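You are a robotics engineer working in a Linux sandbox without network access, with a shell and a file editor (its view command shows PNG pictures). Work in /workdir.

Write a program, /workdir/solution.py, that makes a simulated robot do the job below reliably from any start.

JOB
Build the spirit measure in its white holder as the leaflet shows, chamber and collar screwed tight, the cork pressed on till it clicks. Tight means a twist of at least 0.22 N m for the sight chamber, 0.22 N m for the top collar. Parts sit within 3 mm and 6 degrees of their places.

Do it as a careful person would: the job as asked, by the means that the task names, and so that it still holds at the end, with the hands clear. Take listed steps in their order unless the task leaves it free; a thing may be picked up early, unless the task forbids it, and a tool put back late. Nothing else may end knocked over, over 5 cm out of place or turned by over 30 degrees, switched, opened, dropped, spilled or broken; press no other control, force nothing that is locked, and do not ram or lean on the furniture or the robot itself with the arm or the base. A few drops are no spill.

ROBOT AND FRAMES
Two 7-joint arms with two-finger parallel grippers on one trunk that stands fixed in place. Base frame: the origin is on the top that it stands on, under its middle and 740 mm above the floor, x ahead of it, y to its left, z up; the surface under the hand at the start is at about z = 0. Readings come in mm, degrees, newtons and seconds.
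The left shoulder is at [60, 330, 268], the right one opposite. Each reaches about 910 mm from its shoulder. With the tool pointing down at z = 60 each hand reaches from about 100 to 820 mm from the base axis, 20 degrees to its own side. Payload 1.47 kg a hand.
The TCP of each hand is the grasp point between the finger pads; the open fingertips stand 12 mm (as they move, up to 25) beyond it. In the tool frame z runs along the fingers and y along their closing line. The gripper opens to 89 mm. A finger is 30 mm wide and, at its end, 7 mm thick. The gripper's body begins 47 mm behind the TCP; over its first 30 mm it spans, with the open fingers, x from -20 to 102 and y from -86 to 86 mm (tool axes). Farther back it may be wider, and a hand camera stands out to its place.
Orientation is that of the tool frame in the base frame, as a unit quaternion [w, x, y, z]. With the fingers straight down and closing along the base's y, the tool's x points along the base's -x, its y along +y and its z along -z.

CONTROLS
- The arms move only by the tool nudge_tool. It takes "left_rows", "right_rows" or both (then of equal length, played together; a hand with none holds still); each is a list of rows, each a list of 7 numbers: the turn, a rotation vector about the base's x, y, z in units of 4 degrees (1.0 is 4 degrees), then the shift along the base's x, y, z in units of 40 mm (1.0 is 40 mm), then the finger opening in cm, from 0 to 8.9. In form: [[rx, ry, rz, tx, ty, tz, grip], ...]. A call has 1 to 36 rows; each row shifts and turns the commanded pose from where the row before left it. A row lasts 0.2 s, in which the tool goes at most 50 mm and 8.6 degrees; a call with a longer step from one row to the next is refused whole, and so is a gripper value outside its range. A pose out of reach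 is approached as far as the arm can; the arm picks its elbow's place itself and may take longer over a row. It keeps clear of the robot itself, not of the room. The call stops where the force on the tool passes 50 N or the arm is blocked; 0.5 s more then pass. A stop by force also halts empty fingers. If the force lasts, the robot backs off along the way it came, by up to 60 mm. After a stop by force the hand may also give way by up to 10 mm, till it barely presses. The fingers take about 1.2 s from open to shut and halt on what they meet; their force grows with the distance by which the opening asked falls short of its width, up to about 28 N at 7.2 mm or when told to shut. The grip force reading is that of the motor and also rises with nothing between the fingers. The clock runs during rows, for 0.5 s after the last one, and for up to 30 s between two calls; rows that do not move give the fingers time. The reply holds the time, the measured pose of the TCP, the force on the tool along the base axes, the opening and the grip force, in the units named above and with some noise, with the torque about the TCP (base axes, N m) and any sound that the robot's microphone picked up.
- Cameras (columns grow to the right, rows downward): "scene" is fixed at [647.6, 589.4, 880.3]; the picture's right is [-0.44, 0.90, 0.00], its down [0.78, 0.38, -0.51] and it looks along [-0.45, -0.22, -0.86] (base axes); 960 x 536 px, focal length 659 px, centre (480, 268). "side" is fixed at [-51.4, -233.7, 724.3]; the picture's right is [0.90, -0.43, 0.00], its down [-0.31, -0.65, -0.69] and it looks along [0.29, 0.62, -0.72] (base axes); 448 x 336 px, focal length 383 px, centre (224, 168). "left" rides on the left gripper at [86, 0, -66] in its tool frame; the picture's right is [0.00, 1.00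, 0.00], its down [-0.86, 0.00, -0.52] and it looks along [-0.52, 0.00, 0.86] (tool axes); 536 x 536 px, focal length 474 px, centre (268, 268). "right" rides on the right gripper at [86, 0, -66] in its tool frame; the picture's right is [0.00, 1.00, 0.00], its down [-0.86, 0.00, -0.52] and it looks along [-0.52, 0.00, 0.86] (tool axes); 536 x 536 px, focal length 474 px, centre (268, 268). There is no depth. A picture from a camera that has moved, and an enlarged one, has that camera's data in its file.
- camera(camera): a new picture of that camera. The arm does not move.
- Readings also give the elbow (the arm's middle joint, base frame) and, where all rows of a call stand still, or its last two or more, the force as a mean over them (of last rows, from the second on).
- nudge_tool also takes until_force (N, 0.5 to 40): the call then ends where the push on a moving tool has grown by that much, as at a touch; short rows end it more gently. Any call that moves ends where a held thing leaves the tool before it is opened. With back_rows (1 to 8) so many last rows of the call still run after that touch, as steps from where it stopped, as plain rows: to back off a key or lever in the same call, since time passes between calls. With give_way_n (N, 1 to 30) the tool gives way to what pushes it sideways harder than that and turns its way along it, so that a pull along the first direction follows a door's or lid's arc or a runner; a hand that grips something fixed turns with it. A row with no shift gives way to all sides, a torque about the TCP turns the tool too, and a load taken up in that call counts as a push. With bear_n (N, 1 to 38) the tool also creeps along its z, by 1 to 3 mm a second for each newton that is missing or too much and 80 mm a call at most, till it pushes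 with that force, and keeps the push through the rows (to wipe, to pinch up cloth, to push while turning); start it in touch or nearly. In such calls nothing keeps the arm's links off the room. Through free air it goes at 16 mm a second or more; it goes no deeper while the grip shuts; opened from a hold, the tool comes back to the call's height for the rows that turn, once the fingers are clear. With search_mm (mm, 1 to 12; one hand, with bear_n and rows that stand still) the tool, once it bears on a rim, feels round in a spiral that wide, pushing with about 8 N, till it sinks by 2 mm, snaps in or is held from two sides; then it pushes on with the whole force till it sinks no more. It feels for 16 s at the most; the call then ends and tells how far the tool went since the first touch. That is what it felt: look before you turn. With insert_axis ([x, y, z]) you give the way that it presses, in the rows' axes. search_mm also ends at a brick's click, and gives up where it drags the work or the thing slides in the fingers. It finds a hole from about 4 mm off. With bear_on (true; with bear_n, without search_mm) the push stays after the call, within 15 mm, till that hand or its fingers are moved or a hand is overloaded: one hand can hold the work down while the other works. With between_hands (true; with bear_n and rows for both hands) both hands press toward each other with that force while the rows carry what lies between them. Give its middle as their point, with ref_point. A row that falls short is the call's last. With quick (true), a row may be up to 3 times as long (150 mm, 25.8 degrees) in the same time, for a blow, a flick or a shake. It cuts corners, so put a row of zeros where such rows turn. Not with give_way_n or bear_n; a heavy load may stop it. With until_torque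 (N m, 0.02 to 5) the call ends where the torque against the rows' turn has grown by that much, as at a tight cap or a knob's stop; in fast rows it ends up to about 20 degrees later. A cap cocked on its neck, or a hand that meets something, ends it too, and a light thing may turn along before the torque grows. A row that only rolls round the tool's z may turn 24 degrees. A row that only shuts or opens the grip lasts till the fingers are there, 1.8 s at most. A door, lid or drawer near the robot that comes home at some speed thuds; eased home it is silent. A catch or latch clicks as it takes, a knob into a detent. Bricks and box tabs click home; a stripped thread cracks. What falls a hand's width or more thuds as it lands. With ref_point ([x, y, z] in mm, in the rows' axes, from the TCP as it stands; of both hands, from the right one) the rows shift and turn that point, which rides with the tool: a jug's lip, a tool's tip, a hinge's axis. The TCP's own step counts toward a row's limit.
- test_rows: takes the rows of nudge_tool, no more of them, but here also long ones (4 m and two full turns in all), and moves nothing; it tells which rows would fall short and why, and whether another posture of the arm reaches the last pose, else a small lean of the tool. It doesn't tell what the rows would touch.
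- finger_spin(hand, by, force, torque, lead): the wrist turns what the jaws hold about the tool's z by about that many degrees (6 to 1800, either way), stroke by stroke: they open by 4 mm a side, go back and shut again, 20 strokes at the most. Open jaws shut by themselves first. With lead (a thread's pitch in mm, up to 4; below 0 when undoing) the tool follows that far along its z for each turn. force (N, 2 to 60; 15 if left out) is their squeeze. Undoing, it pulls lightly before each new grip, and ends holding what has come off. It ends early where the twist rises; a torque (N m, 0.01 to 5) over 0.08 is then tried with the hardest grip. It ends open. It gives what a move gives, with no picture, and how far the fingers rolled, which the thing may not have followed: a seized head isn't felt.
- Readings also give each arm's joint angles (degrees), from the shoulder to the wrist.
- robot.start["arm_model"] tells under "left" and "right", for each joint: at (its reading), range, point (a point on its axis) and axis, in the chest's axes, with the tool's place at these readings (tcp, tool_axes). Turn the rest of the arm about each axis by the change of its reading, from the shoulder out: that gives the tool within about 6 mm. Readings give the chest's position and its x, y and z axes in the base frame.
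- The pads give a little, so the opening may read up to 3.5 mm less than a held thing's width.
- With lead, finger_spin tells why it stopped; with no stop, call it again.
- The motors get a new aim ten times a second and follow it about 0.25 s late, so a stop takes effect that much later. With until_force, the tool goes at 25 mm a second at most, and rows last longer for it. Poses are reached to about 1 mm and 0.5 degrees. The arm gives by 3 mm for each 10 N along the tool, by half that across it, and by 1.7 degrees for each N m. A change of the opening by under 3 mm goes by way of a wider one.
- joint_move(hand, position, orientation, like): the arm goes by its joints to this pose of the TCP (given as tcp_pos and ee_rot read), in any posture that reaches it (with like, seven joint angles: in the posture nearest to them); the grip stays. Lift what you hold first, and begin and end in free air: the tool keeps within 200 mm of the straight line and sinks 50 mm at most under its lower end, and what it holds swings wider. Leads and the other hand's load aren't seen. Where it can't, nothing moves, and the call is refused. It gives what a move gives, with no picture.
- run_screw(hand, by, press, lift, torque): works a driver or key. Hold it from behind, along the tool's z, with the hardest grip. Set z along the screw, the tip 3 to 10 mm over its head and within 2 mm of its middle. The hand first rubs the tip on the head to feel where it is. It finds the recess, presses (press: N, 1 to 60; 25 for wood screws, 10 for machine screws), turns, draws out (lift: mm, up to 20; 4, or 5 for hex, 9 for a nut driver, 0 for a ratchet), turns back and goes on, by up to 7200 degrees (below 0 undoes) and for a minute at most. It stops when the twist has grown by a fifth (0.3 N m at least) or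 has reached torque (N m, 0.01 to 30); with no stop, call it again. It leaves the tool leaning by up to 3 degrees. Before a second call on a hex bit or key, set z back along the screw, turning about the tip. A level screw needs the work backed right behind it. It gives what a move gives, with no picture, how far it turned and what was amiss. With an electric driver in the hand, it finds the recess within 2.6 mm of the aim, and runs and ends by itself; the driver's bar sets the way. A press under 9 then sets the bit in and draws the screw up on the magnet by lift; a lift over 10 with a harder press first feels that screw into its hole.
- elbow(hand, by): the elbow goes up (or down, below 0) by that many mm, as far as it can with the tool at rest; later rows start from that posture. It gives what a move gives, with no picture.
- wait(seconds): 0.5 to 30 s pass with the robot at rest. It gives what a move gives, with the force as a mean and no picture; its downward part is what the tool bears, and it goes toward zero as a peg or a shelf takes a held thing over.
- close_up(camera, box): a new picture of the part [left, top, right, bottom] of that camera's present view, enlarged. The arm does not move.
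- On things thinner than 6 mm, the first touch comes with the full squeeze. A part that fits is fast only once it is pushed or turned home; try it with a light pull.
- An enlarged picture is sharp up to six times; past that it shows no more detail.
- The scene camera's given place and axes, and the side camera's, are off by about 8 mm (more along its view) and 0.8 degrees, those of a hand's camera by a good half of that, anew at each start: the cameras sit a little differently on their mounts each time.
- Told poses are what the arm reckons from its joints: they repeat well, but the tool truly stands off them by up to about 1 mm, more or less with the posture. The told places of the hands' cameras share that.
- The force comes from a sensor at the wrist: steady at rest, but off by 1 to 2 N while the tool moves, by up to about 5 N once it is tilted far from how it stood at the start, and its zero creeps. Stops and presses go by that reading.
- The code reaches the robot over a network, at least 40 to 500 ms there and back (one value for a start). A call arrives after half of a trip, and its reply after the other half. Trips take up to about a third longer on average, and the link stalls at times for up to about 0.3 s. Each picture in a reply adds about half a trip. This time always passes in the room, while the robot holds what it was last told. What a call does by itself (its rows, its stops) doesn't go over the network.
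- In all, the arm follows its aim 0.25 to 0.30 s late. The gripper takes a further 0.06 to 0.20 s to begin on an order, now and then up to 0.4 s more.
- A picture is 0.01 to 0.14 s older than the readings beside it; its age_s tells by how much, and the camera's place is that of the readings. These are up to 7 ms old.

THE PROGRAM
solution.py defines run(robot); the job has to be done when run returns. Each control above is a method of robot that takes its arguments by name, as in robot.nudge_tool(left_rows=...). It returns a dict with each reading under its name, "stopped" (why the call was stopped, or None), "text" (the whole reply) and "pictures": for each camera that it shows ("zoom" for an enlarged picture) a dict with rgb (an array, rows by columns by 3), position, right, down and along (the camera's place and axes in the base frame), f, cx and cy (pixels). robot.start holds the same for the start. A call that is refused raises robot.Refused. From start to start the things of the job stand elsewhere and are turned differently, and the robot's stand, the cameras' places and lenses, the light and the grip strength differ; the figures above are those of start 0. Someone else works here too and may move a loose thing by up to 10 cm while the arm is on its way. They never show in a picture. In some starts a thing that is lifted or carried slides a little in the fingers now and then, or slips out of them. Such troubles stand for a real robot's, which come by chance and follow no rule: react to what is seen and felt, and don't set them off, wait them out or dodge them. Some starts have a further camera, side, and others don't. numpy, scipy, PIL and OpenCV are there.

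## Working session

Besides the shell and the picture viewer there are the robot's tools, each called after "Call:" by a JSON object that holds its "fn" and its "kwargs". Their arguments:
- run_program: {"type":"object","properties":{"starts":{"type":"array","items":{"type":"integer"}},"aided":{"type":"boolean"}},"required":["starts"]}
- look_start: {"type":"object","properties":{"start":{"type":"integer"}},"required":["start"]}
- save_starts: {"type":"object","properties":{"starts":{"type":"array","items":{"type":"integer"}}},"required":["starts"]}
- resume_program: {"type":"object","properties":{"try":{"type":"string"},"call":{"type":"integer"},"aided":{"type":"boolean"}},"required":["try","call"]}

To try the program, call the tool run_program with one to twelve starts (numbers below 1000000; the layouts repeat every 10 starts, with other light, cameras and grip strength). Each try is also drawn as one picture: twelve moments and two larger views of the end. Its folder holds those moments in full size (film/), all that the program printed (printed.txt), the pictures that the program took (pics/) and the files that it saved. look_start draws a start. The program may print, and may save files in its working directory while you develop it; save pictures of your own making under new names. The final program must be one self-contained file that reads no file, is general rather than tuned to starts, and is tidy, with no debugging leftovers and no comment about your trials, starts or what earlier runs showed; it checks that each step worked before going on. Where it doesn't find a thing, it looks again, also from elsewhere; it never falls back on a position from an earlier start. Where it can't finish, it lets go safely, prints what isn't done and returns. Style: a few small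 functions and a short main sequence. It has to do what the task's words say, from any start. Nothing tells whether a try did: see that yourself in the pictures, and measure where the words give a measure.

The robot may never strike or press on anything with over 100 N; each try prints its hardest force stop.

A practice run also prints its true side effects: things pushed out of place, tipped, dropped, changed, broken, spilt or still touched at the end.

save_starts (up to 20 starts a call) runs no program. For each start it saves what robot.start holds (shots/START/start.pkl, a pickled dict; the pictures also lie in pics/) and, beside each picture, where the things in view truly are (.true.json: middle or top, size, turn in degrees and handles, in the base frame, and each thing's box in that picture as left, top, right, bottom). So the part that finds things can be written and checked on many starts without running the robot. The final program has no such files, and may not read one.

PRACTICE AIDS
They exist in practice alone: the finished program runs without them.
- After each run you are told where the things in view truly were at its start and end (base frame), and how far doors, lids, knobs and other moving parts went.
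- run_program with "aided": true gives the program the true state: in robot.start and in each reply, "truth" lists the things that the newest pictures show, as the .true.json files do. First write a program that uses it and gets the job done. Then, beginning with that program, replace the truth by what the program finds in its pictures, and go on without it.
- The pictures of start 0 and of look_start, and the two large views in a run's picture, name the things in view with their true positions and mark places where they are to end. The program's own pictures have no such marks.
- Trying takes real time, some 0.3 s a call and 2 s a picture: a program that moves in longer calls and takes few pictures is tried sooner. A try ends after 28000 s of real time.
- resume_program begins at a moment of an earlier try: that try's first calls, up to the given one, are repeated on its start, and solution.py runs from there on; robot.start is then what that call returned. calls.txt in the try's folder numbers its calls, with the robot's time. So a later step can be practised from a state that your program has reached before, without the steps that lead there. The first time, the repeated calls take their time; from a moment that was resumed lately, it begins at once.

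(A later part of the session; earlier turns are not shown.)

Call:
{"fn": "run_program", "kwargs": {"starts": [0,1,2,3,4,5,6,7,8,9], "aided": true}}

```text
start 0: the program ran to its end; ended at 24 s after 16 calls; force stops 0; side effects: none; picture: runs/018_start0/film.png
truly, at the start (base frame, mm): valve body middle [121.0, 202.0, 30.0], turned -70.0 degrees; valve spring middle [196.0, 595.0, 13.0], turned -118.0 degrees; plunger middle [147.0, 558.0, 25.0], turned 119.0 degrees; chamber seal middle [318.0, 580.0, 21.0], turned -3.0 degrees; chamber seal middle [314.0, 500.0, 21.0], turned -3.0 degrees; size ring middle [389.0, 370.0, 6.0], turned -146.0 degrees; sight chamber middle [221.0, 296.0, 34.0], turned -58.0 degrees; top collar middle [97.0, 79.0, 27.0], turned 56.0 degrees; bottle cork middle [216.0, 356.0, 13.0], turned -73.0 degrees; linen organiser middle [152.0, 860.0, 18.0], turned -180.0 degrees; shaker mat middle [255.0, -15.0, 3.0], turned -90.0 degrees; small shaker middle [250.0, -203.0, 68.0], turned -90.0 degrees; shaker leaflet middle [559.0, -230.0, 133.0], turned -90.0 degrees; measure leaflet middle [611.0, 313.0, 133.0], turned -89.0 degrees; divider middle [380.0, 695.0, 34.0], turned 180.0 degrees; divider rest middle [380.0, 695.0, 10.0], turned 180.0 degrees
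truly, at the end (base frame, mm): valve body middle [121.0, 202.0, 30.0], turned -70.0 degrees; valve spring middle [196.0, 595.0, 13.0], turned -118.0 degrees; plunger middle [147.0, 558.0, 25.0], turned 119.0 degrees; chamber seal middle [318.0, 580.0, 21.0], turned -3.0 degrees; chamber seal middle [314.0, 500.0, 21.0], turned -3.0 degrees; size ring middle [389.0, 370.0, 6.0], turned -146.0 degrees; sight chamber middle [221.0, 296.0, 34.0], turned -58.0 degrees; top collar middle [97.0, 79.0, 27.0], turned 56.0 degrees; bottle cork middle [216.0, 356.0, 13.0], turned -73.0 degrees; grip block middle [335.0, -430.0, 61.0], turned -90.0 degrees; mixing ball middle [335.0, -508.0, 26.0], turned 0.0 degrees; shaker tray middle [285.0, -430.0, 7.0], turned -90.0 degrees; shaker mat middle [255.0, -15.0, 3.0], turned -90.0 degrees; neck seal middle [335.0, -352.0, 9.0], turned 0.0 degrees
  2.6 joint_move {} p=[ 474.5 -279.1  370.6] lean=0.8 yaw=-90 gap=88.8 g=0.0 F=[-0.2  0.1  0.2] T=[-0.02 -0.03 -0.01] q=[  7. -12.   1. 106.  -1.  85. -83.] like [  5. -11.   2. 106.  -0.  86. -83.]  
  4.4 joint_move {} p=[ 329.6 -519.4  399.4] lean=0.2 yaw=180 gap=88.8 g=0.1 F=[-0.2 -0.2  0.1] T=[ 0.02 -0.02 -0.01] q=[-33. -27.  -1. 114.  -0.  93. -34.] like [-35. -27.  -0. 114.  -0.  93. -35.]  
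  REFUSED joint_move [-78.36094789598624, -49.505470229371355, -0.24424741391612098, 97.14377038319628, -0.886708514583434, 104.36653943783037, 1.0] it found no way there; nothing moved
  7.2 joint_move {} p=[105.7 680.2 366.4] lean=4.9 yaw=-93 gap=88.8 g=0.0 F=[-0.2  0.   0. ] T=[-0.01 -0.03  0.  ] q=[-56. -22. -22. 113.  -6.  91.  11.] like [-57. -21. -21. 113.  -5.  91.  11.]  
  9.6 joint_move {} p=[114.  637.3 388.6] lean=13.9 yaw=174 gap=88.8 g=0.0 F=[ 0.2  0.4 -0.3] T=[-0.07  0.02 -0.01] q=[-27. -28. -40. 108. -11. 106. -70.] like [-27. -27. -40. 107. -10. 106. -70.]  
  12.1 joint_move {} p=[110.4 614.6 381.2] lean=28.0 yaw=80 gap=88.8 g=0.1 F=[-0.6  1.3  0.4] T=[-0.14 -0.1   0.05] q=[   4.  -34.  -60.  102.  -15.  121. -150.] like [   3.  -33.  -60.  102.  -15.  121. -151.]  
  14.2 joint_move {} p=[275.5 523.4 381.3] lean=28.1 yaw=42 gap=88.8 g=0.0 F=[-0.9  1.2  0.4] T=[-0.13 -0.14  0.1 ] q=[  41.  -33.  -60.  102.  -15.  121. -151.] like [  41.  -33.  -60.  102.  -15.  121. -151.]  
  16.2 joint_move {} p=[349.6 329.5 380.8] lean=28.2 yaw=-0 gap=88.8 g=0.1 F=[-0.6  0.6  0.2] T=[-0.08 -0.1   0.06] q=[  82.  -32.  -60.  102.  -15.  121. -152.] like [  83.  -33.  -60.  102.  -15.  121. -151.]  
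  18.2 joint_move {} p=[274.7 136.1 381.1] lean=27.9 yaw=-42 gap=88.8 g=0.1 F=[-0.4 -0.2  0.4] T=[ 0.01 -0.07 -0.01] q=[ 123.  -32.  -59.  102.  -15.  120. -152.] like [ 125.  -33.  -60.  102.  -15.  121. -151.]  
  20.9 joint_move {} p=[180.  103.4 389.2] lean=15.2 yaw=24 gap=88.8 g=0.0 F=[-0.4  0.8  0.2] T=[-0.11 -0.07  0.04] q=[ 99. -49. -28. 125.  -6.  96. -78.] like [102. -50. -30. 125.  -8.  97. -76.]  
  23.3 joint_move {} p=[103.6  83.  380.9] lean=27.9 yaw=100 gap=88.8 g=0.0 F=[-0.2  1.2  0.7] T=[-0.1  -0.02 -0.01] q=[ 79. -69.   0. 148.   1.  73.  -1.] like [ 81. -69.  -1. 148.  -1.  73.   1.]

start 1: the program ran to its end; ended at 31 s after 16 calls; force stops 0; side effects: none; picture: runs/018_start1/film.png
truly, at the start (base frame, mm): valve body middle [99.0, 578.0, 30.0], turned -36.0 degrees; valve spring middle [357.0, 609.0, 13.0], turned -84.0 degrees; plunger middle [362.0, 548.0, 25.0], turned 141.0 degrees; chamber seal middle [214.0, 677.0, 21.0], turned 0.0 degrees; chamber seal middle [214.0, 597.0, 21.0], turned 0.0 degrees; size ring middle [192.0, 466.0, 6.0], turned 9.0 degrees; sight chamber middle [308.0, 305.0, 34.0], turned -45.0 degrees; top collar middle [228.0, 280.0, 27.0], turned 27.0 degrees; bottle cork middle [336.0, 214.0, 13.0], turned -36.0 degrees; shaker leaflet middle [559.0, -130.0, 133.0], turned -90.0 degrees; shaker mat middle [255.0, 85.0, 3.0], turned -90.0 degrees; drying board middle [254.0, 637.0, 16.0], turned -90.0 degrees; small shaker middle [250.0, -103.0, 68.0], turned -90.0 degrees; linen organiser middle [152.0, 960.0, 18.0], turned -180.0 degrees; divider middle [380.0, 795.0, 34.0], turned 180.0 degrees; measure leaflet middle [522.0, 441.0, 133.0], turned -94.0 degrees
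truly, at the end (base frame, mm): valve body middle [99.0, 578.0, 30.0], turned -36.0 degrees; valve spring middle [357.0, 609.0, 13.0], turned -84.0 degrees; plunger middle [362.0, 548.0, 25.0], turned 141.0 degrees; chamber seal middle [214.0, 677.0, 21.0], turned 0.0 degrees; chamber seal middle [214.0, 597.0, 21.0], turned 0.0 degrees; size ring middle [192.0, 466.0, 6.0], turned 9.0 degrees; sight chamber middle [308.0, 305.0, 34.0], turned -45.0 degrees; top collar middle [228.0, 280.0, 27.0], turned 27.0 degrees; bottle cork middle [336.0, 214.0, 13.0], turned -36.0 degrees; grip block middle [335.0, -330.0, 61.0], turned -90.0 degrees; mixing ball middle [335.0, -408.0, 26.0], turned 0.0 degrees; small shaker middle [250.0, -103.0, 68.0], turned -90.0 degrees; shaker mat middle [255.0, 85.0, 3.0], turned -90.0 degrees; shaker tray middle [285.0, -330.0, 7.0], turned -90.0 degrees
  2.8 joint_move {} p=[ 517.5 -284.2  347.2] lean=1.0 yaw=-90 gap=88.8 g=0.0 F=[-0.1 -0.2  0.1] T=[ 0.04 -0.03  0.  ] q=[ 12.  -4.  -6. 101.  -1.  82. -83.] like [  4.  -4.   2. 102.  -1.  82. -84.]  
  5.8 joint_move {} p=[ 331.  -519.6  400.6] lean=0.0 yaw=180 gap=88.8 g=0.1 F=[-0.1  0.1  0. ] T=[-0.01 -0.02 -0.01] q=[-33. -26.  -1. 114.  -1.  93. -34.] like [-35. -27.  -0. 114.  -0.  93. -35.]  
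  REFUSED joint_move [-78.35716926746531, -49.4900808635145, -0.24702768297159286, 97.12675106193045, -0.8895344778135154, 104.36815741115755, 1.0] it found no way there; nothing moved
  8.9 joint_move {} p=[111.6 686.2 335.1] lean=4.6 yaw=-94 gap=88.8 g=0.0 F=[-0.2  0.  -0.2] T=[ 0.   -0.03  0.  ] q=[-57. -21. -21. 118.  -6.  86.  11.] like [-58. -21. -21. 118.  -5.  86.  11.]  
  11.6 joint_move {} p=[120.3 640.4 374.6] lean=13.8 yaw=174 gap=88.8 g=0.0 F=[ 0.2 -0.4 -0.5] T=[ 0.04  0.03 -0.02] q=[-28. -27. -40. 110. -10. 103. -71.] like [-27. -27. -40. 110. -10. 103. -70.]  
  14.4 joint_move {} p=[110.5 614.9 381.2] lean=27.7 yaw=80 gap=88.8 g=0.0 F=[ 0.   0.1 -0.9] T=[-0.07  0.01 -0.01] q=[   3.  -34.  -59.  102.  -15.  121. -150.] like [   3.  -33.  -60.  102.  -15.  121. -151.]  
  17.1 joint_move {} p=[275.5 523.8 381.1] lean=27.8 yaw=42 gap=88.8 g=0.1 F=[-0.1 -0.1 -0.9] T=[-0.03  0.06 -0.02] q=[  41.  -33.  -60.  102.  -15.  121. -151.] like [  41.  -33.  -60.  102.  -15.  121. -151.]  
  20.5 joint_move {} p=[348.4 331.  381.1] lean=28.1 yaw=0 gap=88.8 g=0.1 F=[-0.3  0.1  0.1] T=[-0.03 -0.02 -0.02] q=[  82.  -33.  -60.  102.  -15.  121. -152.] like [  83.  -33.  -60.  102.  -15.  121. -151.]  
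  23.2 joint_move {} p=[273.8 137.2 381.3] lean=27.9 yaw=-42 gap=88.8 g=0.1 F=[-0.1 -0.1  0.5] T=[-0.02 -0.03 -0.01] q=[ 123.  -32.  -59.  102.  -15.  120. -152.] like [ 125.  -33.  -60.  102.  -15.  121. -151.]  
  27.1 joint_move {} p=[179.4 104.8 390.3] lean=15.3 yaw=24 gap=88.8 g=0.0 F=[-0.3  0.  -0.1] T=[-0.01 -0.02  0.  ] q=[ 99. -49. -28. 125.  -6.  96. -78.] like [102. -50. -30. 125.  -8.  97. -76.]  
  29.8 joint_move {} p=[103.2  83.6 381.3] lean=28.1 yaw=100 gap=88.8 g=0.0 F=[ 0.   0.  -0.9] T=[-0.06 -0.01 -0.01] q=[ 79. -69.   0. 148.   1.  73.  -1.] like [ 81. -69.  -1. 148.  -1.  73.   1.]

start 2: the program ran to its end; ended at 23 s after 16 calls; force stops 0; side effects: none; picture: runs/018_start2/film.png
truly, at the start (base frame, mm): valve body middle [369.0, 421.0, 30.0], turned 53.0 degrees; valve spring middle [417.0, 565.0, 13.0], turned 12.0 degrees; plunger middle [209.0, 464.0, 25.0], turned 100.0 degrees; chamber seal middle [235.0, 632.0, 21.0], turned -1.0 degrees; chamber seal middle [234.0, 552.0, 21.0], turned -1.0 degrees; size ring middle [151.0, 455.0, 6.0], turned 135.0 degrees; sight chamber middle [395.0, 173.0, 34.0], turned 94.0 degrees; top collar middle [252.0, 317.0, 27.0], turned 144.0 degrees; bottle cork middle [232.0, 257.0, 13.0], turned -166.0 degrees; shaker leaflet middle [559.0, -180.0, 133.0], turned -90.0 degrees; shaker mat middle [255.0, 35.0, 3.0], turned -90.0 degrees; small shaker middle [250.0, -153.0, 68.0], turned -90.0 degrees; measure leaflet middle [572.0, 340.0, 133.0], turned -87.0 degrees; linen organiser middle [152.0, 910.0, 18.0], turned -180.0 degrees; drying board middle [274.0, 591.0, 16.0], turned -91.0 degrees; neck seal middle [335.0, -302.0, 9.0], turned 0.0 degrees
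truly, at the end (base frame, mm): valve body middle [369.0, 421.0, 30.0], turned 53.0 degrees; valve spring middle [417.0, 565.0, 13.0], turned 12.0 degrees; plunger middle [209.0, 464.0, 25.0], turned 100.0 degrees; chamber seal middle [235.0, 632.0, 21.0], turned -1.0 degrees; chamber seal middle [234.0, 552.0, 21.0], turned -1.0 degrees; size ring middle [151.0, 455.0, 6.0], turned 135.0 degrees; sight chamber middle [395.0, 173.0, 34.0], turned 94.0 degrees; top collar middle [252.0, 317.0, 27.0], turned 144.0 degrees; bottle cork middle [232.0, 257.0, 13.0], turned -166.0 degrees; grip block middle [335.0, -380.0, 61.0], turned -90.0 degrees; mixing ball middle [335.0, -458.0, 26.0], turned 0.0 degrees; shaker mat middle [255.0, 35.0, 3.0], turned -90.0 degrees; shaker tray middle [285.0, -380.0, 7.0], turned -90.0 degrees; small shaker middle [250.0, -153.0, 68.0], turned -90.0 degrees; neck seal middle [335.0, -302.0, 9.0], turned 0.0 degrees
  2.6 joint_move {} p=[ 499.7 -304.7  346.5] lean=1.9 yaw=-90 gap=88.7 g=0.0 F=[-0.1 -0.2  0.2] T=[ 0.03 -0.02  0.  ] q=[  0.  -7.   4. 106.  -1.  82. -86.] like [ -1.  -7.   5. 106.  -1.  82. -86.]  
  4.5 joint_move {} p=[ 330.1 -519.8  400. ] lean=0.2 yaw=180 gap=88.7 g=0.1 F=[ 0.3 -0.3 -0.1] T=[0.05 0.04 0.  ] q=[-33. -27.  -2. 114.  -1.  92. -34.] like [-35. -27.  -0. 114.  -0.  93. -35.]  
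  REFUSED joint_move [-78.35942469693983, -49.516160235424735, -0.24567995870197173, 97.1731803867869, -0.8879585281334864, 104.34781214403353, 1.0] it found no way there; nothing moved
  7.0 joint_move {} p=[102.9 679.  384.7] lean=4.9 yaw=-93 gap=88.7 g=0.1 F=[-0.1  0.1  0.3] T=[-0.01 -0.02  0.01] q=[-56. -21. -22. 110.  -6.  95.  11.] like [-57. -21. -21. 110.  -5.  94.  11.]  
  9.4 joint_move {} p=[110.3 636.6 396.7] lean=14.1 yaw=174 gap=88.7 g=0.1 F=[ 0.4 -0.1 -0.1] T=[ 0.    0.06 -0.01] q=[-27. -27. -40. 106. -10. 108. -71.] like [-27. -27. -40. 106. -10. 108. -70.]  
  11.8 joint_move {} p=[110.1 614.7 381.2] lean=28.1 yaw=80 gap=88.7 g=0.1 F=[0.5 0.5 0.1] T=[-0.05  0.06 -0.02] q=[   4.  -34.  -60.  102.  -15.  121. -151.] like [   3.  -33.  -60.  102.  -15.  121. -151.]  
  13.5 joint_move {} p=[274.9 523.1 381.3] lean=28.0 yaw=42 gap=88.7 g=0.1 F=[ 0.5  0.  -0.6] T=[-0.04  0.09 -0.01] q=[  41.  -33.  -60.  102.  -15.  121. -151.] like [  41.  -33.  -60.  102.  -15.  121. -151.]  
  16.0 joint_move {} p=[348.6 330.5 380.6] lean=28.1 yaw=-0 gap=88.7 g=0.1 F=[ 0.3  0.1 -0.3] T=[-0.01  0.07  0.03] q=[  82.  -33.  -60.  102.  -15.  121. -152.] like [  83.  -33.  -60.  102.  -15.  121. -151.]  
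  17.8 joint_move {} p=[274.3 136.7 380.6] lean=28.0 yaw=-42 gap=88.7 g=0.0 F=[0.3 0.  0. ] T=[0.01 0.06 0.03] q=[ 123.  -32.  -59.  102.  -15.  120. -152.] like [ 125.  -33.  -60.  102.  -15.  121. -151.]  
  21.0 joint_move {} p=[179.5 103.5 390.5] lean=15.3 yaw=24 gap=88.7 g=0.0 F=[ 0.7  0.2 -0.3] T=[-0.03  0.11  0.  ] q=[100. -49. -29. 125.  -6.  96. -78.] like [102. -50. -30. 125.  -8.  97. -76.]  
  23.3 joint_move {} p=[103.8  83.3 381.1] lean=27.9 yaw=100 gap=88.7 g=0.1 F=[0.8 0.3 0. ] T=[-0.04  0.1  -0.05] q=[ 79. -69.   0. 148.   1.  73.  -1.] like [ 81. -69.  -1. 148.  -1.  73.   1.]

start 3: the program ran to its end; ended at 30 s after 18 calls; force stops 0; side effects: none; picture: runs/018_start3/film.png
truly, at the start (base frame, mm): valve body middle [371.0, 240.0, 30.0], turned -103.0 degrees; valve spring middle [232.0, 281.0, 13.0], turned 61.0 degrees; plunger middle [366.0, 477.0, 25.0], turned 156.0 degrees; chamber seal middle [222.0, 433.0, 21.0], turned 1.0 degrees; chamber seal middle [224.0, 353.0, 21.0], turned 1.0 degrees; size ring middle [159.0, 109.0, 6.0], turned -174.0 degrees; sight chamber middle [176.0, -11.0, 34.0], turned -133.0 degrees; top collar middle [37.0, 179.0, 27.0], turned -21.0 degrees; bottle cork middle [223.0, 229.0, 13.0], turned -46.0 degrees; measure leaflet middle [578.0, 154.0, 133.0], turned -96.0 degrees; divider middle [380.0, 545.0, 34.0], turned 180.0 degrees; divider rest middle [380.0, 545.0, 10.0], turned 180.0 degrees; straw cup middle [513.0, 550.0, 35.0], turned 0.0 degrees; drying board middle [263.0, 393.0, 16.0], turned -89.0 degrees; shaker mat middle [255.0, -165.0, 3.0], turned -90.0 degrees; green polishing cloth middle [649.0, 617.0, 14.0], its own corners [[731.0, 545.0, 5.0],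 [714.0, 698.0, 2.0], [568.0, 692.0, 1.0], [579.0, 538.0, 1.0]], 37% lying open
truly, at the end (base frame, mm): valve body middle [371.0, 240.0, 30.0], turned -103.0 degrees; valve spring middle [232.0, 281.0, 13.0], turned 61.0 degrees; plunger middle [366.0, 477.0, 25.0], turned 156.0 degrees; chamber seal middle [222.0, 433.0, 21.0], turned 1.0 degrees; chamber seal middle [224.0, 353.0, 21.0], turned 1.0 degrees; size ring middle [159.0, 109.0, 6.0], turned -174.0 degrees; sight chamber middle [176.0, -11.0, 34.0], turned -133.0 degrees; top collar middle [37.0, 179.0, 27.0], turned -21.0 degrees; bottle cork middle [223.0, 229.0, 13.0], turned -46.0 degrees; grip block middle [335.0, -580.0, 61.0], turned -90.0 degrees; neck seal middle [335.0, -502.0, 9.0], turned 0.0 degrees; small shaker middle [250.0, -353.0, 68.0], turned -90.0 degrees; mixing ball middle [335.0, -658.0, 26.0], turned 0.0 degrees; shaker tray middle [285.0, -580.0, 7.0], turned -90.0 degrees; shaker leaflet middle [559.0, -380.0, 133.0], turned -90.0 degrees
.01 -0.02] q=[ -6.  -6.   8. 100.  -2.  86. -87.] like [ -6.  -6.   9. 100.  -2.  86. -87.]  
  5.2 joint_move {} p=[ 331.2 -519.6  400.9] lean=0.3 yaw=-180 gap=88.9 g=0.1 F=[-0.1 -0.2  0. ] T=[ 0.04 -0.02 -0.01] q=[-33. -27.  -2. 114.  -1.  92. -34.] like [-35. -27.  -0. 114.  -0.  93. -35.]  
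  7.9 joint_move {} p=[248.8 568.7 480.5] lean=14.5 yaw=-50 gap=88.9 g=0.1 F=[-0.1  0.1 -0.2] T=[ 0.   -0.02 -0.01] q=[-64. -38.   8. 112.   3.  92.  72.] like [-65. -38.   9. 111.   4.  92.  72.]  
  10.5 joint_move {} p=[ 93.1 521.9 604. ] lean=28.0 yaw=-100 gap=88.9 g=0.1 F=[ 0.1 -0.2 -0.4] T=[0.05 0.02 0.01] q=[-76. -50.  -1.  97.  -2. 104.   2.] like [-78. -49.  -0.  97.  -1. 104.   1.]  
  12.3 joint_move {} p=[ 99.9 556.7 503.7] lean=27.9 yaw=-100 gap=88.9 g=0.1 F=[-0.3 -0.3 -0.2] T=[ 0.05 -0.04 -0.02] q=[-78. -59.  -0. 122.  -1.  89.   1.] like [-78. -59.  -1. 123.  -1.  89.   2.]  
  14.0 joint_move {} p=[103.9 576.9 381.1] lean=27.9 yaw=-100 gap=88.9 g=0.1 F=[ 0.   0.1 -0.1] T=[-0.01  0.   -0.01] q=[-79. -69.  -1. 148.  -1.  73.   1.] like [-79. -69.  -1. 148.  -1.  73.   1.]  
  16.4 joint_move {} p=[ 99.3 556.8 504.3] lean=28.0 yaw=-100 gap=88.9 g=0.1 F=[-0.1  0.2 -0.4] T=[ 0.01 -0.02 -0.02] q=[-77. -59.  -1. 122.  -2.  89.   2.] like [-79. -59.  -0. 122.  -1.  89.   1.]  
  18.1 joint_move {} p=[ 93.  522.4 604.5] lean=28.0 yaw=-100 gap=88.9 g=0.0 F=[-0.2 -0.1 -0.6] T=[ 0.05 -0.03 -0.02] q=[-76. -50.  -1.  97.  -2. 104.   2.] like [-79. -49.  -0.  97.  -1. 104.   1.]  
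  19.8 joint_move {} p=[171.9 530.9 503.8] lean=27.9 yaw=-119 gap=88.9 g=0.0 F=[-0.3  0.2 -0.2] T=[-0.02 -0.05 -0.03] q=[-57. -59.  -1. 122.  -2.  89.   3.] like [-58. -59.  -1. 122.  -1.  89.   2.]  
  21.6 joint_move {} p=[245.9 497.7 381.4] lean=28.1 yaw=-138 gap=88.9 g=0.1 F=[-0.3  0.2  0.2] T=[-0.03 -0.03 -0.02] q=[-41. -69.  -0. 148.  -1.  73.   1.] like [-41. -69.  -1. 148.  -1.  73.   1.]  
  24.3 joint_move {} p=[310.9 330.1 381. ] lean=28.0 yaw=-180 gap=88.9 g=0.0 F=[-0.3  0.3 -0.5] T=[-0.05 -0.07 -0.02] q=[  1. -69.  -0. 148.  -1.  73.   1.] like [  1. -69.  -1. 148.  -1.  73.   1.]  
  27.1 joint_move {} p=[246.1 162.1 380.7] lean=28.0 yaw=138 gap=88.9 g=0.2 F=[-0.5 -0.1  0. ] T=[ 0.01 -0.07  0.03] q=[ 42. -69.   0. 148.  -0.  73.   0.] like [ 43. -69.  -1. 148.  -1.  73.   1.]  
  29.6 joint_move {} p=[103.6  83.2 380.8] lean=27.9 yaw=100 gap=88.9 g=0.0 F=[-0.1  0.2 -0.2] T=[-0.05 -0.01  0.  ] q=[ 77. -69.   1. 148.   2.  73.  -2.] like [ 79. -69.   1. 148.   1.  73.  -1.]

start 4: the program ran to its end; ended at 24 s after 16 calls; force stops 0; side effects: none; picture: runs/018_start4/film.png
truly, at the start (base frame, mm): valve body middle [94.0, 223.0, 30.0], turned 82.0 degrees; valve spring middle [225.0, 561.0, 13.0], turned -162.0 degrees; plunger middle [364.0, 549.0, 25.0], turned -43.0 degrees; chamber seal middle [306.0, 497.0, 21.0], turned 8.0 degrees; chamber seal middle [318.0, 418.0, 21.0], turned 8.0 degrees; size ring middle [425.0, 280.0, 6.0], turned 66.0 degrees; sight chamber middle [368.0, 191.0, 34.0], turned 141.0 degrees; top collar middle [249.0, 122.0, 27.0], turned 150.0 degrees; bottle cork middle [208.0, 301.0, 13.0], turned -6.0 degrees; linen organiser middle [152.0, 810.0, 18.0], turned -180.0 degrees; shaker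 mat middle [255.0, -65.0, 3.0], turned -90.0 degrees; divider middle [380.0, 645.0, 34.0], turned 180.0 degrees; divider rest middle [380.0, 645.0, 10.0], turned 180.0 degrees; measure leaflet middle [593.0, 321.0, 133.0], turned -91.0 degrees
truly, at the end (base frame, mm): valve body middle [94.0, 223.0, 30.0], turned 82.0 degrees; valve spring middle [225.0, 561.0, 13.0], turned -162.0 degrees; plunger middle [364.0, 549.0, 25.0], turned -43.0 degrees; chamber seal middle [306.0, 497.0, 21.0], turned 8.0 degrees; chamber seal middle [318.0, 418.0, 21.0], turned 8.0 degrees; size ring middle [425.0, 280.0, 6.0], turned 66.0 degrees; sight chamber middle [368.0, 191.0, 34.0], turned 141.0 degrees; top collar middle [249.0, 122.0, 27.0], turned 150.0 degrees; bottle cork middle [208.0, 301.0, 13.0], turned -6.0 degrees; grip block middle [335.0, -480.0, 61.0], turned -90.0 degrees; mixing ball middle [335.0, -558.0, 26.0], turned 0.0 degrees; shaker tray middle [285.0, -480.0, 7.0], turned -90.0 degrees; neck seal middle [335.0, -402.0, 9.0], turned 0.0 degrees; shaker mat middle [255.0, -65.0, 3.0], turned -90.0 degrees; small shaker middle [250.0, -253.0, 68.0], turned -90.0 degrees
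  2.7 joint_move {} p=[ 474.9 -277.   383.2] lean=0.6 yaw=-90 gap=88.8 g=0.1 F=[ 0.4  0.1 -0.1] T=[-0.02  0.06  0.  ] q=[  6. -11.   2. 103.  -0.  88. -83.] like [  5. -11.   2. 103.  -0.  88. -83.]  
  4.6 joint_move {} p=[ 329.4 -519.6  400. ] lean=0.3 yaw=180 gap=88.8 g=0.0 F=[ 0.1 -0.2 -0.2] T=[0.01 0.04 0.01] q=[-33. -27.  -2. 114.  -0.  93. -34.] like [-35. -27.  -0. 114.  -0.  93. -35.]  
  REFUSED joint_move [-78.3789340223388, -49.460451241001955, -0.23018436361648978, 97.05669888454672, -0.8726613184130856, 104.40865390745444, 1.0] it found no way there; nothing moved
  7.4 joint_move {} p=[110.5 685.  343.8] lean=4.8 yaw=-93 gap=88.8 g=0.1 F=[ 0.2 -0.1 -0.1] T=[0.02 0.02 0.  ] q=[-57. -21. -21. 116.  -5.  88.  11.] like [-58. -21. -21. 117.  -5.  88.  11.]  
  9.9 joint_move {} p=[118.8 639.7 378.8] lean=13.7 yaw=174 gap=88.8 g=0.0 F=[ 0.1 -0.1  0.1] T=[ 0.03  0.02 -0.01] q=[-28. -27. -40. 109. -10. 104. -70.] like [-27. -27. -40. 109. -10. 104. -70.]  
  12.5 joint_move {} p=[110.2 614.7 380.6] lean=27.9 yaw=80 gap=88.8 g=0.1 F=[0.  0.2 0. ] T=[-0.02  0.    0.  ] q=[   3.  -34.  -60.  102.  -15.  121. -151.] like [   3.  -33.  -60.  102.  -15.  121. -151.]  
  14.4 joint_move {} p=[275.3 523.6 381.1] lean=27.9 yaw=42 gap=88.8 g=0.1 F=[0.1 0.3 0.1] T=[-0.03  0.    0.01] q=[  41.  -34.  -60.  102.  -16.  121. -151.] like [  41.  -33.  -60.  102.  -15.  121. -151.]  
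  16.5 joint_move {} p=[348.8 329.5 381. ] lean=27.9 yaw=-0 gap=88.8 g=0.1 F=[-0.2  0.3  0.4] T=[-0.04 -0.05  0.02] q=[  82.  -33.  -59.  102.  -15.  121. -152.] like [  83.  -33.  -60.  102.  -15.  121. -151.]  
  18.5 joint_move {} p=[275.  136.4 380.3] lean=28.0 yaw=-42 gap=88.8 g=0.1 F=[0.1 0.2 0.2] T=[-0.03  0.    0.01] q=[ 123.  -32.  -59.  102.  -14.  120. -152.] like [ 125.  -33.  -60.  102.  -15.  121. -151.]  
  21.2 joint_move {} p=[180.1 103.8 389.1] lean=15.5 yaw=24 gap=88.8 g=0.0 F=[0.2 0.2 0.3] T=[-0.03  0.02  0.  ] q=[ 99. -49. -29. 125.  -6.  96. -78.] like [102. -50. -30. 125.  -8.  97. -76.]  
  23.6 joint_move {} p=[103.5  82.9 380.7] lean=28.1 yaw=100 gap=88.8 g=0.1 F=[ 0.2  0.  -0.1] T=[-0.01  0.02 -0.02] q=[ 79. -69.   0. 148.   1.  73.  -1.] like [ 81. -69.  -1. 148.  -1.  73.   1.]

start 5: the program ran to its end; ended at 31 s after 16 calls; force stops 0; side effects: none; picture: runs/018_start5/film.png
truly, at the start (base frame, mm): valve body middle [137.0, 519.0, 30.0], turned -98.0 degrees; valve spring middle [363.0, 798.0, 13.0], turned 42.0 degrees; plunger middle [356.0, 554.0, 25.0], turned -173.0 degrees; chamber seal middle [182.0, 737.0, 21.0], turned 1.0 degrees; chamber seal middle [183.0, 658.0, 21.0], turned 1.0 degrees; size ring middle [55.0, 780.0, 6.0], turned 16.0 degrees; sight chamber middle [341.0, 468.0, 34.0], turned -158.0 degrees; top collar middle [17.0, 547.0, 27.0], turned -166.0 degrees; bottle cork middle [344.0, 303.0, 13.0], turned -99.0 degrees; shaker leaflet middle [509.0, -30.0, 133.0], turned -90.0 degrees; drying board middle [222.0, 698.0, 16.0], turned -89.0 degrees; small shaker middle [200.0, -3.0, 68.0], turned -90.0 degrees; neck seal middle [285.0, -152.0, 9.0], turned 0.0 degrees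; grip block middle [285.0, -230.0, 61.0], turned -90.0 degrees; shaker mat middle [205.0, 185.0, 3.0], turned -90.0 degrees; divider middle [330.0, 895.0, 34.0], turned 180.0 degrees
truly, at the end (base frame, mm): valve body middle [137.0, 519.0, 30.0], turned -98.0 degrees; valve spring middle [363.0, 798.0, 13.0], turned 42.0 degrees; plunger middle [356.0, 554.0, 25.0], turned -173.0 degrees; chamber seal middle [182.0, 737.0, 21.0], turned 1.0 degrees; chamber seal middle [183.0, 658.0, 21.0], turned 1.0 degrees; size ring middle [55.0, 780.0, 6.0], turned 16.0 degrees; sight chamber middle [341.0, 468.0, 34.0], turned -158.0 degrees; top collar middle [17.0, 547.0, 27.0], turned -166.0 degrees; bottle cork middle [344.0, 303.0, 13.0], turned -99.0 degrees; small shaker middle [200.0, -3.0, 68.0], turned -90.0 degrees; shaker mat middle [205.0, 185.0, 3.0], turned -90.0 degrees; mixing ball middle [285.0, -308.0, 26.0], turned 0.0 degrees; grip block middle [285.0, -230.0, 61.0], turned -90.0 degrees
  2.8 joint_move {} p=[ 501.8 -301.3  351.3] lean=1.5 yaw=-90 gap=88.8 g=0.1 F=[0.  0.3 0.2] T=[-0.05  0.   -0.01] q=[  2.  -7.   2. 104.  -1.  83. -86.] like [ -0.  -7.   4. 104.  -1.  83. -86.]  
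  5.9 joint_move {} p=[ 329.8 -520.2  400.5] lean=0.1 yaw=-180 gap=88.8 g=0.0 F=[ 0.2 -0.1  0.3] T=[0.01 0.03 0.  ] q=[-33. -27.  -1. 114.  -1.  93. -35.] like [-35. -27.  -0. 114.  -0.  93. -35.]  
  REFUSED joint_move [-78.35600138285673, -49.511919797641, -0.24798174956223704, 97.1532191037551, -0.8905335820705835, 104.36352370434844, 1.0] it found no way there; nothing moved
  9.2 joint_move {} p=[108.6 683.5 349.8] lean=4.7 yaw=-93 gap=88.8 g=0.1 F=[ 0.5 -0.1 -0.1] T=[ 0.02  0.08 -0.01] q=[-56. -22. -22. 116.  -6.  88.  11.] like [-57. -21. -21. 116.  -5.  89.  11.]  
  12.1 joint_move {} p=[117.6 638.4 381.3] lean=14.1 yaw=174 gap=88.8 g=0.1 F=[ 0.9 -0.1 -0.4] T=[ 0.    0.14 -0.04] q=[-28. -27. -40. 109. -10. 105. -70.] like [-27. -27. -40. 109. -10. 105. -70.]  
  14.9 joint_move {} p=[110.4 614.5 380.9] lean=28.0 yaw=80 gap=88.8 g=0.1 F=[ 2.4  0.7 -1. ] T=[-0.15  0.33 -0.16] q=[   2.  -33.  -60.  102.  -15.  121. -151.] like [   3.  -33.  -60.  102.  -15.  121. -151.]  
  17.9 joint_move {} p=[275.3 523.6 381.1] lean=28.0 yaw=42 gap=88.8 g=0.0 F=[ 1.7  0.9 -0.7] T=[-0.14  0.27 -0.03] q=[  41.  -33.  -60.  102.  -15.  121. -151.] like [  41.  -33.  -60.  102.  -15.  121. -151.]  
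  20.9 joint_move {} p=[348.7 329.7 380.6] lean=27.9 yaw=-0 gap=88.8 g=0.0 F=[-0.2  0.7 -0.4] T=[-0.08  0.02  0.04] q=[  82.  -33.  -59.  102.  -15.  121. -152.] like [  83.  -33.  -60.  102.  -15.  121. -151.]  
  23.7 joint_move {} p=[274.9 136.3 381.1] lean=28.1 yaw=-42 gap=88.8 g=0.0 F=[-1.3  0.1  0.1] T=[-0.02 -0.17 -0.06] q=[ 123.  -32.  -59.  102.  -15.  120. -152.] like [ 125.  -33.  -60.  102.  -15.  121. -151.]  
  27.2 joint_move {} p=[179.9 103.6 390.2] lean=15.3 yaw=24 gap=88.8 g=0.1 F=[ 0.4  0.7 -0.5] T=[-0.1   0.08  0.01] q=[100. -49. -29. 125.  -6.  96. -78.] like [102. -50. -30. 125.  -8.  97. -76.]  
  29.9 joint_move {} p=[103.5  82.9 380.5] lean=28.1 yaw=100 gap=88.8 g=0.1 F=[ 2.3  0.2 -1.1] T=[-0.09  0.3  -0.17] q=[ 79. -69.   0. 148.   1.  73.  -1.] like [ 81. -69.  -1. 148.  -1.  73.   1.]

start 6: the program ran to its end; ended at 30 s after 16 calls; force stops 0; side effects: none; picture: runs/018_start6/film.png
truly, at the start (base frame, mm): valve body middle [247.0, 273.0, 30.0], turned -141.0 degrees; valve spring middle [328.0, 352.0, 19.0], turned -17.0 degrees; plunger middle [252.0, 406.0, 25.0], turned -168.0 degrees; chamber seal middle [144.0, 579.0, 21.0], turned 24.0 degrees; chamber seal middle [176.0, 506.0, 21.0], turned 24.0 degrees; size ring middle [176.0, 383.0, 6.0], turned 47.0 degrees; sight chamber middle [395.0, 276.0, 34.0], turned 160.0 degrees; top collar middle [405.0, 395.0, 27.0], turned 37.0 degrees; bottle cork middle [352.0, 169.0, 13.0], turned -128.0 degrees; shaker mat middle [255.0, 35.0, 3.0], turned -90.0 degrees; small shaker middle [250.0, -153.0, 68.0], turned -90.0 degrees; shaker leaflet middle [559.0, -180.0, 133.0], turned -90.0 degrees; linen organiser middle [152.0, 910.0, 18.0], turned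 -180.0 degrees; drying board middle [197.0, 558.0, 16.0], turned -66.0 degrees; divider middle [380.0, 745.0, 34.0], turned 180.0 degrees; neck seal middle [335.0, -302.0, 9.0], turned 0.0 degrees
truly, at the end (base frame, mm): valve body middle [247.0, 273.0, 30.0], turned -141.0 degrees; valve spring middle [328.0, 352.0, 19.0], turned -17.0 degrees; plunger middle [252.0, 406.0, 25.0], turned -168.0 degrees; chamber seal middle [144.0, 579.0, 21.0], turned 24.0 degrees; chamber seal middle [176.0, 506.0, 21.0], turned 24.0 degrees; size ring middle [176.0, 383.0, 6.0], turned 47.0 degrees; sight chamber middle [395.0, 276.0, 34.0], turned 160.0 degrees; top collar middle [405.0, 395.0, 27.0], turned 37.0 degrees; bottle cork middle [352.0, 169.0, 13.0], turned -128.0 degrees; grip block middle [335.0, -380.0, 61.0], turned -90.0 degrees; mixing ball middle [335.0, -458.0, 26.0], turned 0.0 degrees; shaker mat middle [255.0, 35.0, 3.0], turned -90.0 degrees; shaker tray middle [285.0, -380.0, 7.0], turned -90.0 degrees; small shaker middle [250.0, -153.0, 68.0], turned -90.0 degrees; neck seal middle [335.0, -302.0, 9.0], turned 0.0 degrees
  2.8 joint_move {} p=[ 475.5 -281.2  349.1] lean=0.7 yaw=-90 gap=88.9 g=0.1 F=[ 0.   0.  -0.1] T=[ 0.01 -0.02  0.01] q=[  5. -12.   2. 110.  -0.  82. -83.] like [  4. -12.   2. 110.  -0.  82. -83.]  
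  5.1 joint_move {} p=[ 329.7 -519.8  400.4] lean=0.1 yaw=180 gap=88.9 g=0.0 F=[0.  0.1 0.1] T=[-0.01  0.    0.01] q=[-33. -27.  -2. 114.  -1.  93. -34.] like [-35. -27.  -0. 114.  -0.  93. -35.]  
  REFUSED joint_move [-78.39112808725619, -49.489091775183404, -0.2214905331578798, 97.1094355730739, -0.8634802137700348, 104.38459130345045, 1.0] it found no way there; nothing moved
  8.3 joint_move {} p=[104.1 679.2 375.1] lean=4.9 yaw=-93 gap=88.9 g=0.1 F=[0.4 0.1 0.2] T=[-0.01  0.06  0.  ] q=[-56. -21. -22. 111.  -6.  93.  11.] like [-57. -21. -21. 111.  -5.  93.  11.]  
  11.1 joint_move {} p=[111.9 637.1 393.4] lean=14.0 yaw=174 gap=88.9 g=0.1 F=[0.4 0.2 0.3] T=[-0.01  0.07 -0.01] q=[-28. -27. -40. 106. -10. 107. -71.] like [-27. -27. -40. 107. -10. 107. -70.]  
  13.9 joint_move {} p=[110.  615.1 380.9] lean=28.0 yaw=80 gap=88.9 g=0.0 F=[0.3 0.1 0.5] T=[ 0.03  0.04 -0.01] q=[   4.  -34.  -60.  102.  -16.  121. -151.] like [   3.  -33.  -60.  102.  -15.  121. -151.]  
  17.3 joint_move {} p=[274.5 524.2 381.4] lean=27.9 yaw=42 gap=88.9 g=0.0 F=[0.1 0.3 0.2] T=[-0.03  0.02  0.01] q=[  41.  -33.  -60.  102.  -15.  121. -151.] like [  41.  -33.  -60.  102.  -15.  121. -151.]  
  20.0 joint_move {} p=[348.7 330.1 381.1] lean=28.1 yaw=-0 gap=88.9 g=0.0 F=[-0.4  0.1 -0.6] T=[-0.02  0.01  0.01] q=[  82.  -33.  -60.  102.  -15.  121. -152.] like [  83.  -33.  -60.  102.  -15.  121. -151.]  
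  22.7 joint_move {} p=[273.5 136.9 381.2] lean=28.1 yaw=-42 gap=88.9 g=0.0 F=[-0.3  0.  -1. ] T=[ 0.05  0.01 -0.02] q=[ 123.  -32.  -59.  102.  -14.  121. -152.] like [ 125.  -33.  -60.  102.  -15.  121. -151.]  
  26.9 joint_move {} p=[179.3 103.7 390.7] lean=15.5 yaw=24 gap=88.9 g=0.0 F=[ 0.1  0.3 -0.2] T=[-0.04  0.03  0.  ] q=[ 99. -49. -29. 125.  -6.  96. -78.] like [102. -50. -30. 125.  -8.  97. -76.]  
  29.6 joint_move {} p=[104.   83.  381.2] lean=28.0 yaw=100 gap=88.9 g=0.0 F=[ 0.4 -0.2  0.7] T=[ 0.07  0.05 -0.03] q=[ 79. -69.   0. 148.   1.  73.  -0.] like [ 81. -69.  -1. 148.  -1.  73.   1.]

start 7: the program ran to its end; ended at 23 s after 16 calls; force stops 0; side effects: none; picture: runs/018_start7/film.png
truly, at the start (base frame, mm): valve body middle [233.0, 292.0, 30.0], turned 52.0 degrees; valve spring middle [240.0, 416.0, 7.0], turned -90.0 degrees; plunger middle [141.0, 580.0, 25.0], turned -48.0 degrees; chamber seal middle [256.0, 618.0, 21.0], turned -4.0 degrees; chamber seal middle [251.0, 538.0, 21.0], turned -4.0 degrees; size ring middle [381.0, 249.0, 6.0], turned -134.0 degrees; sight chamber middle [430.0, 426.0, 34.0], turned -102.0 degrees; top collar middle [415.0, 336.0, 27.0], turned 47.0 degrees; bottle cork middle [180.0, 213.0, 13.0], turned 12.0 degrees; shaker mat middle [255.0, 35.0, 3.0], turned -90.0 degrees; small shaker middle [250.0, -153.0, 68.0], turned -90.0 degrees; shaker leaflet middle [559.0, -180.0, 133.0], turned -90.0 degrees; linen organiser middle [152.0, 910.0, 18.0], turned -180.0 degrees; drying board middle [293.0, 576.0, 16.0], turned -94.0 degrees; divider middle [380.0, 745.0, 34.0], turned 180.0 degrees
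truly, at the end (base frame, mm): valve body middle [233.0, 292.0, 30.0], turned 52.0 degrees; valve spring middle [240.0, 416.0, 7.0], turned -90.0 degrees; plunger middle [141.0, 580.0, 25.0], turned -48.0 degrees; chamber seal middle [256.0, 618.0, 21.0], turned -4.0 degrees; chamber seal middle [251.0, 538.0, 21.0], turned -4.0 degrees; size ring middle [381.0, 249.0, 6.0], turned -134.0 degrees; sight chamber middle [430.0, 426.0, 34.0], turned -102.0 degrees; top collar middle [415.0, 336.0, 27.0], turned 47.0 degrees; bottle cork middle [180.0, 213.0, 13.0], turned 12.0 degrees; grip block middle [335.0, -380.0, 61.0], turned -90.0 degrees; mixing ball middle [335.0, -458.0, 26.0], turned 0.0 degrees; shaker mat middle [255.0, 35.0, 3.0], turned -90.0 degrees; shaker tray middle [285.0, -380.0, 7.0], turned -90.0 degrees; small shaker middle [250.0, -153.0, 68.0], turned -90.0 degrees; neck seal middle [335.0, -302.0, 9.0], turned 0.0 degrees
  2.6 joint_move {} p=[ 473.8 -277.6  383.5] lean=0.6 yaw=-90 gap=88.8 g=0.1 F=[0.2 0.2 0. ] T=[-0.02  0.03  0.  ] q=[  6. -11.   2. 103.  -0.  88. -82.] like [  5. -11.   3. 103.  -0.  88. -83.]  
  4.4 joint_move {} p=[ 329.7 -519.8  400.5] lean=0.0 yaw=180 gap=88.8 g=0.1 F=[ 0.   0.4 -0.7] T=[-0.07  0.   -0.01] q=[-33. -27.  -2. 114.  -1.  93. -34.] like [-35. -27.  -0. 114.  -0.  93. -35.]  
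  REFUSED joint_move [-78.38934168758898, -49.49792942466027, -0.22277575563844343, 97.11505401498947, -0.8648774731997751, 104.38780554429957, 1.0] it found no way there; nothing moved
  6.9 joint_move {} p=[101.8 678.2 389. ] lean=4.7 yaw=-93 gap=88.8 g=0.0 F=[-0.3  0.1 -0.2] T=[-0.02 -0.04  0.  ] q=[-57. -21. -21. 109.  -6.  95.  11.] like [-57. -21. -21. 109.  -5.  95.  11.]  
  9.3 joint_move {} p=[110.  635.9 400. ] lean=14.0 yaw=175 gap=88.8 g=0.1 F=[-0.3 -0.2  0.2] T=[ 0.04 -0.04  0.02] q=[-28. -27. -40. 105. -10. 108. -70.] like [-27. -27. -40. 105. -10. 108. -70.]  
  11.7 joint_move {} p=[109.7 614.8 380.6] lean=27.9 yaw=80 gap=88.8 g=0.1 F=[-0.6 -0.2  0.1] T=[ 0.03 -0.07  0.04] q=[   3.  -34.  -60.  102.  -15.  121. -151.] like [   3.  -33.  -60.  102.  -15.  121. -151.]  
  14.2 joint_move {} p=[273.8 524.2 381.1] lean=27.8 yaw=42 gap=88.8 g=0.1 F=[-0.3  0.1  0.1] T=[-0.01 -0.05  0.01] q=[  41.  -34.  -59.  102.  -16.  121. -151.] like [  41.  -33.  -60.  102.  -15.  121. -151.]  
  16.0 joint_move {} p=[349.  329.9 381.5] lean=28.1 yaw=-0 gap=88.8 g=0.0 F=[0.1 0.2 0.1] T=[-0.02  0.01  0.02] q=[  82.  -33.  -59.  102.  -15.  121. -152.] like [  83.  -33.  -60.  102.  -15.  121. -151.]  
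  18.6 joint_move {} p=[275.2 136.1 381. ] lean=27.9 yaw=-42 gap=88.8 g=0.0 F=[ 0.1  0.2 -0.2] T=[-0.01  0.02  0.01] q=[ 123.  -32.  -59.  102.  -14.  120. -152.] like [ 125.  -33.  -60.  102.  -15.  121. -151.]  
  21.0 joint_move {} p=[179.8 103.3 390.2] lean=15.2 yaw=24 gap=88.8 g=0.1 F=[0.  0.2 0.1] T=[-0.02  0.    0.01] q=[ 99. -49. -28. 125.  -6.  96. -78.] like [102. -50. -30. 125.  -8.  97. -76.]  
  23.3 joint_move {} p=[103.6  83.2 380.7] lean=28.0 yaw=100 gap=88.8 g=0.1 F=[-0.5 -0.2  0.3] T=[ 0.04 -0.06  0.04] q=[ 79. -69.   0. 148.   0.  73.  -0.] like [ 81. -69.  -1. 148.  -1.  73.   1.]

start 8: the program ran to its end; ended at 22 s after 16 calls; force stops 0; side effects: none; picture: runs/018_start8/film.png
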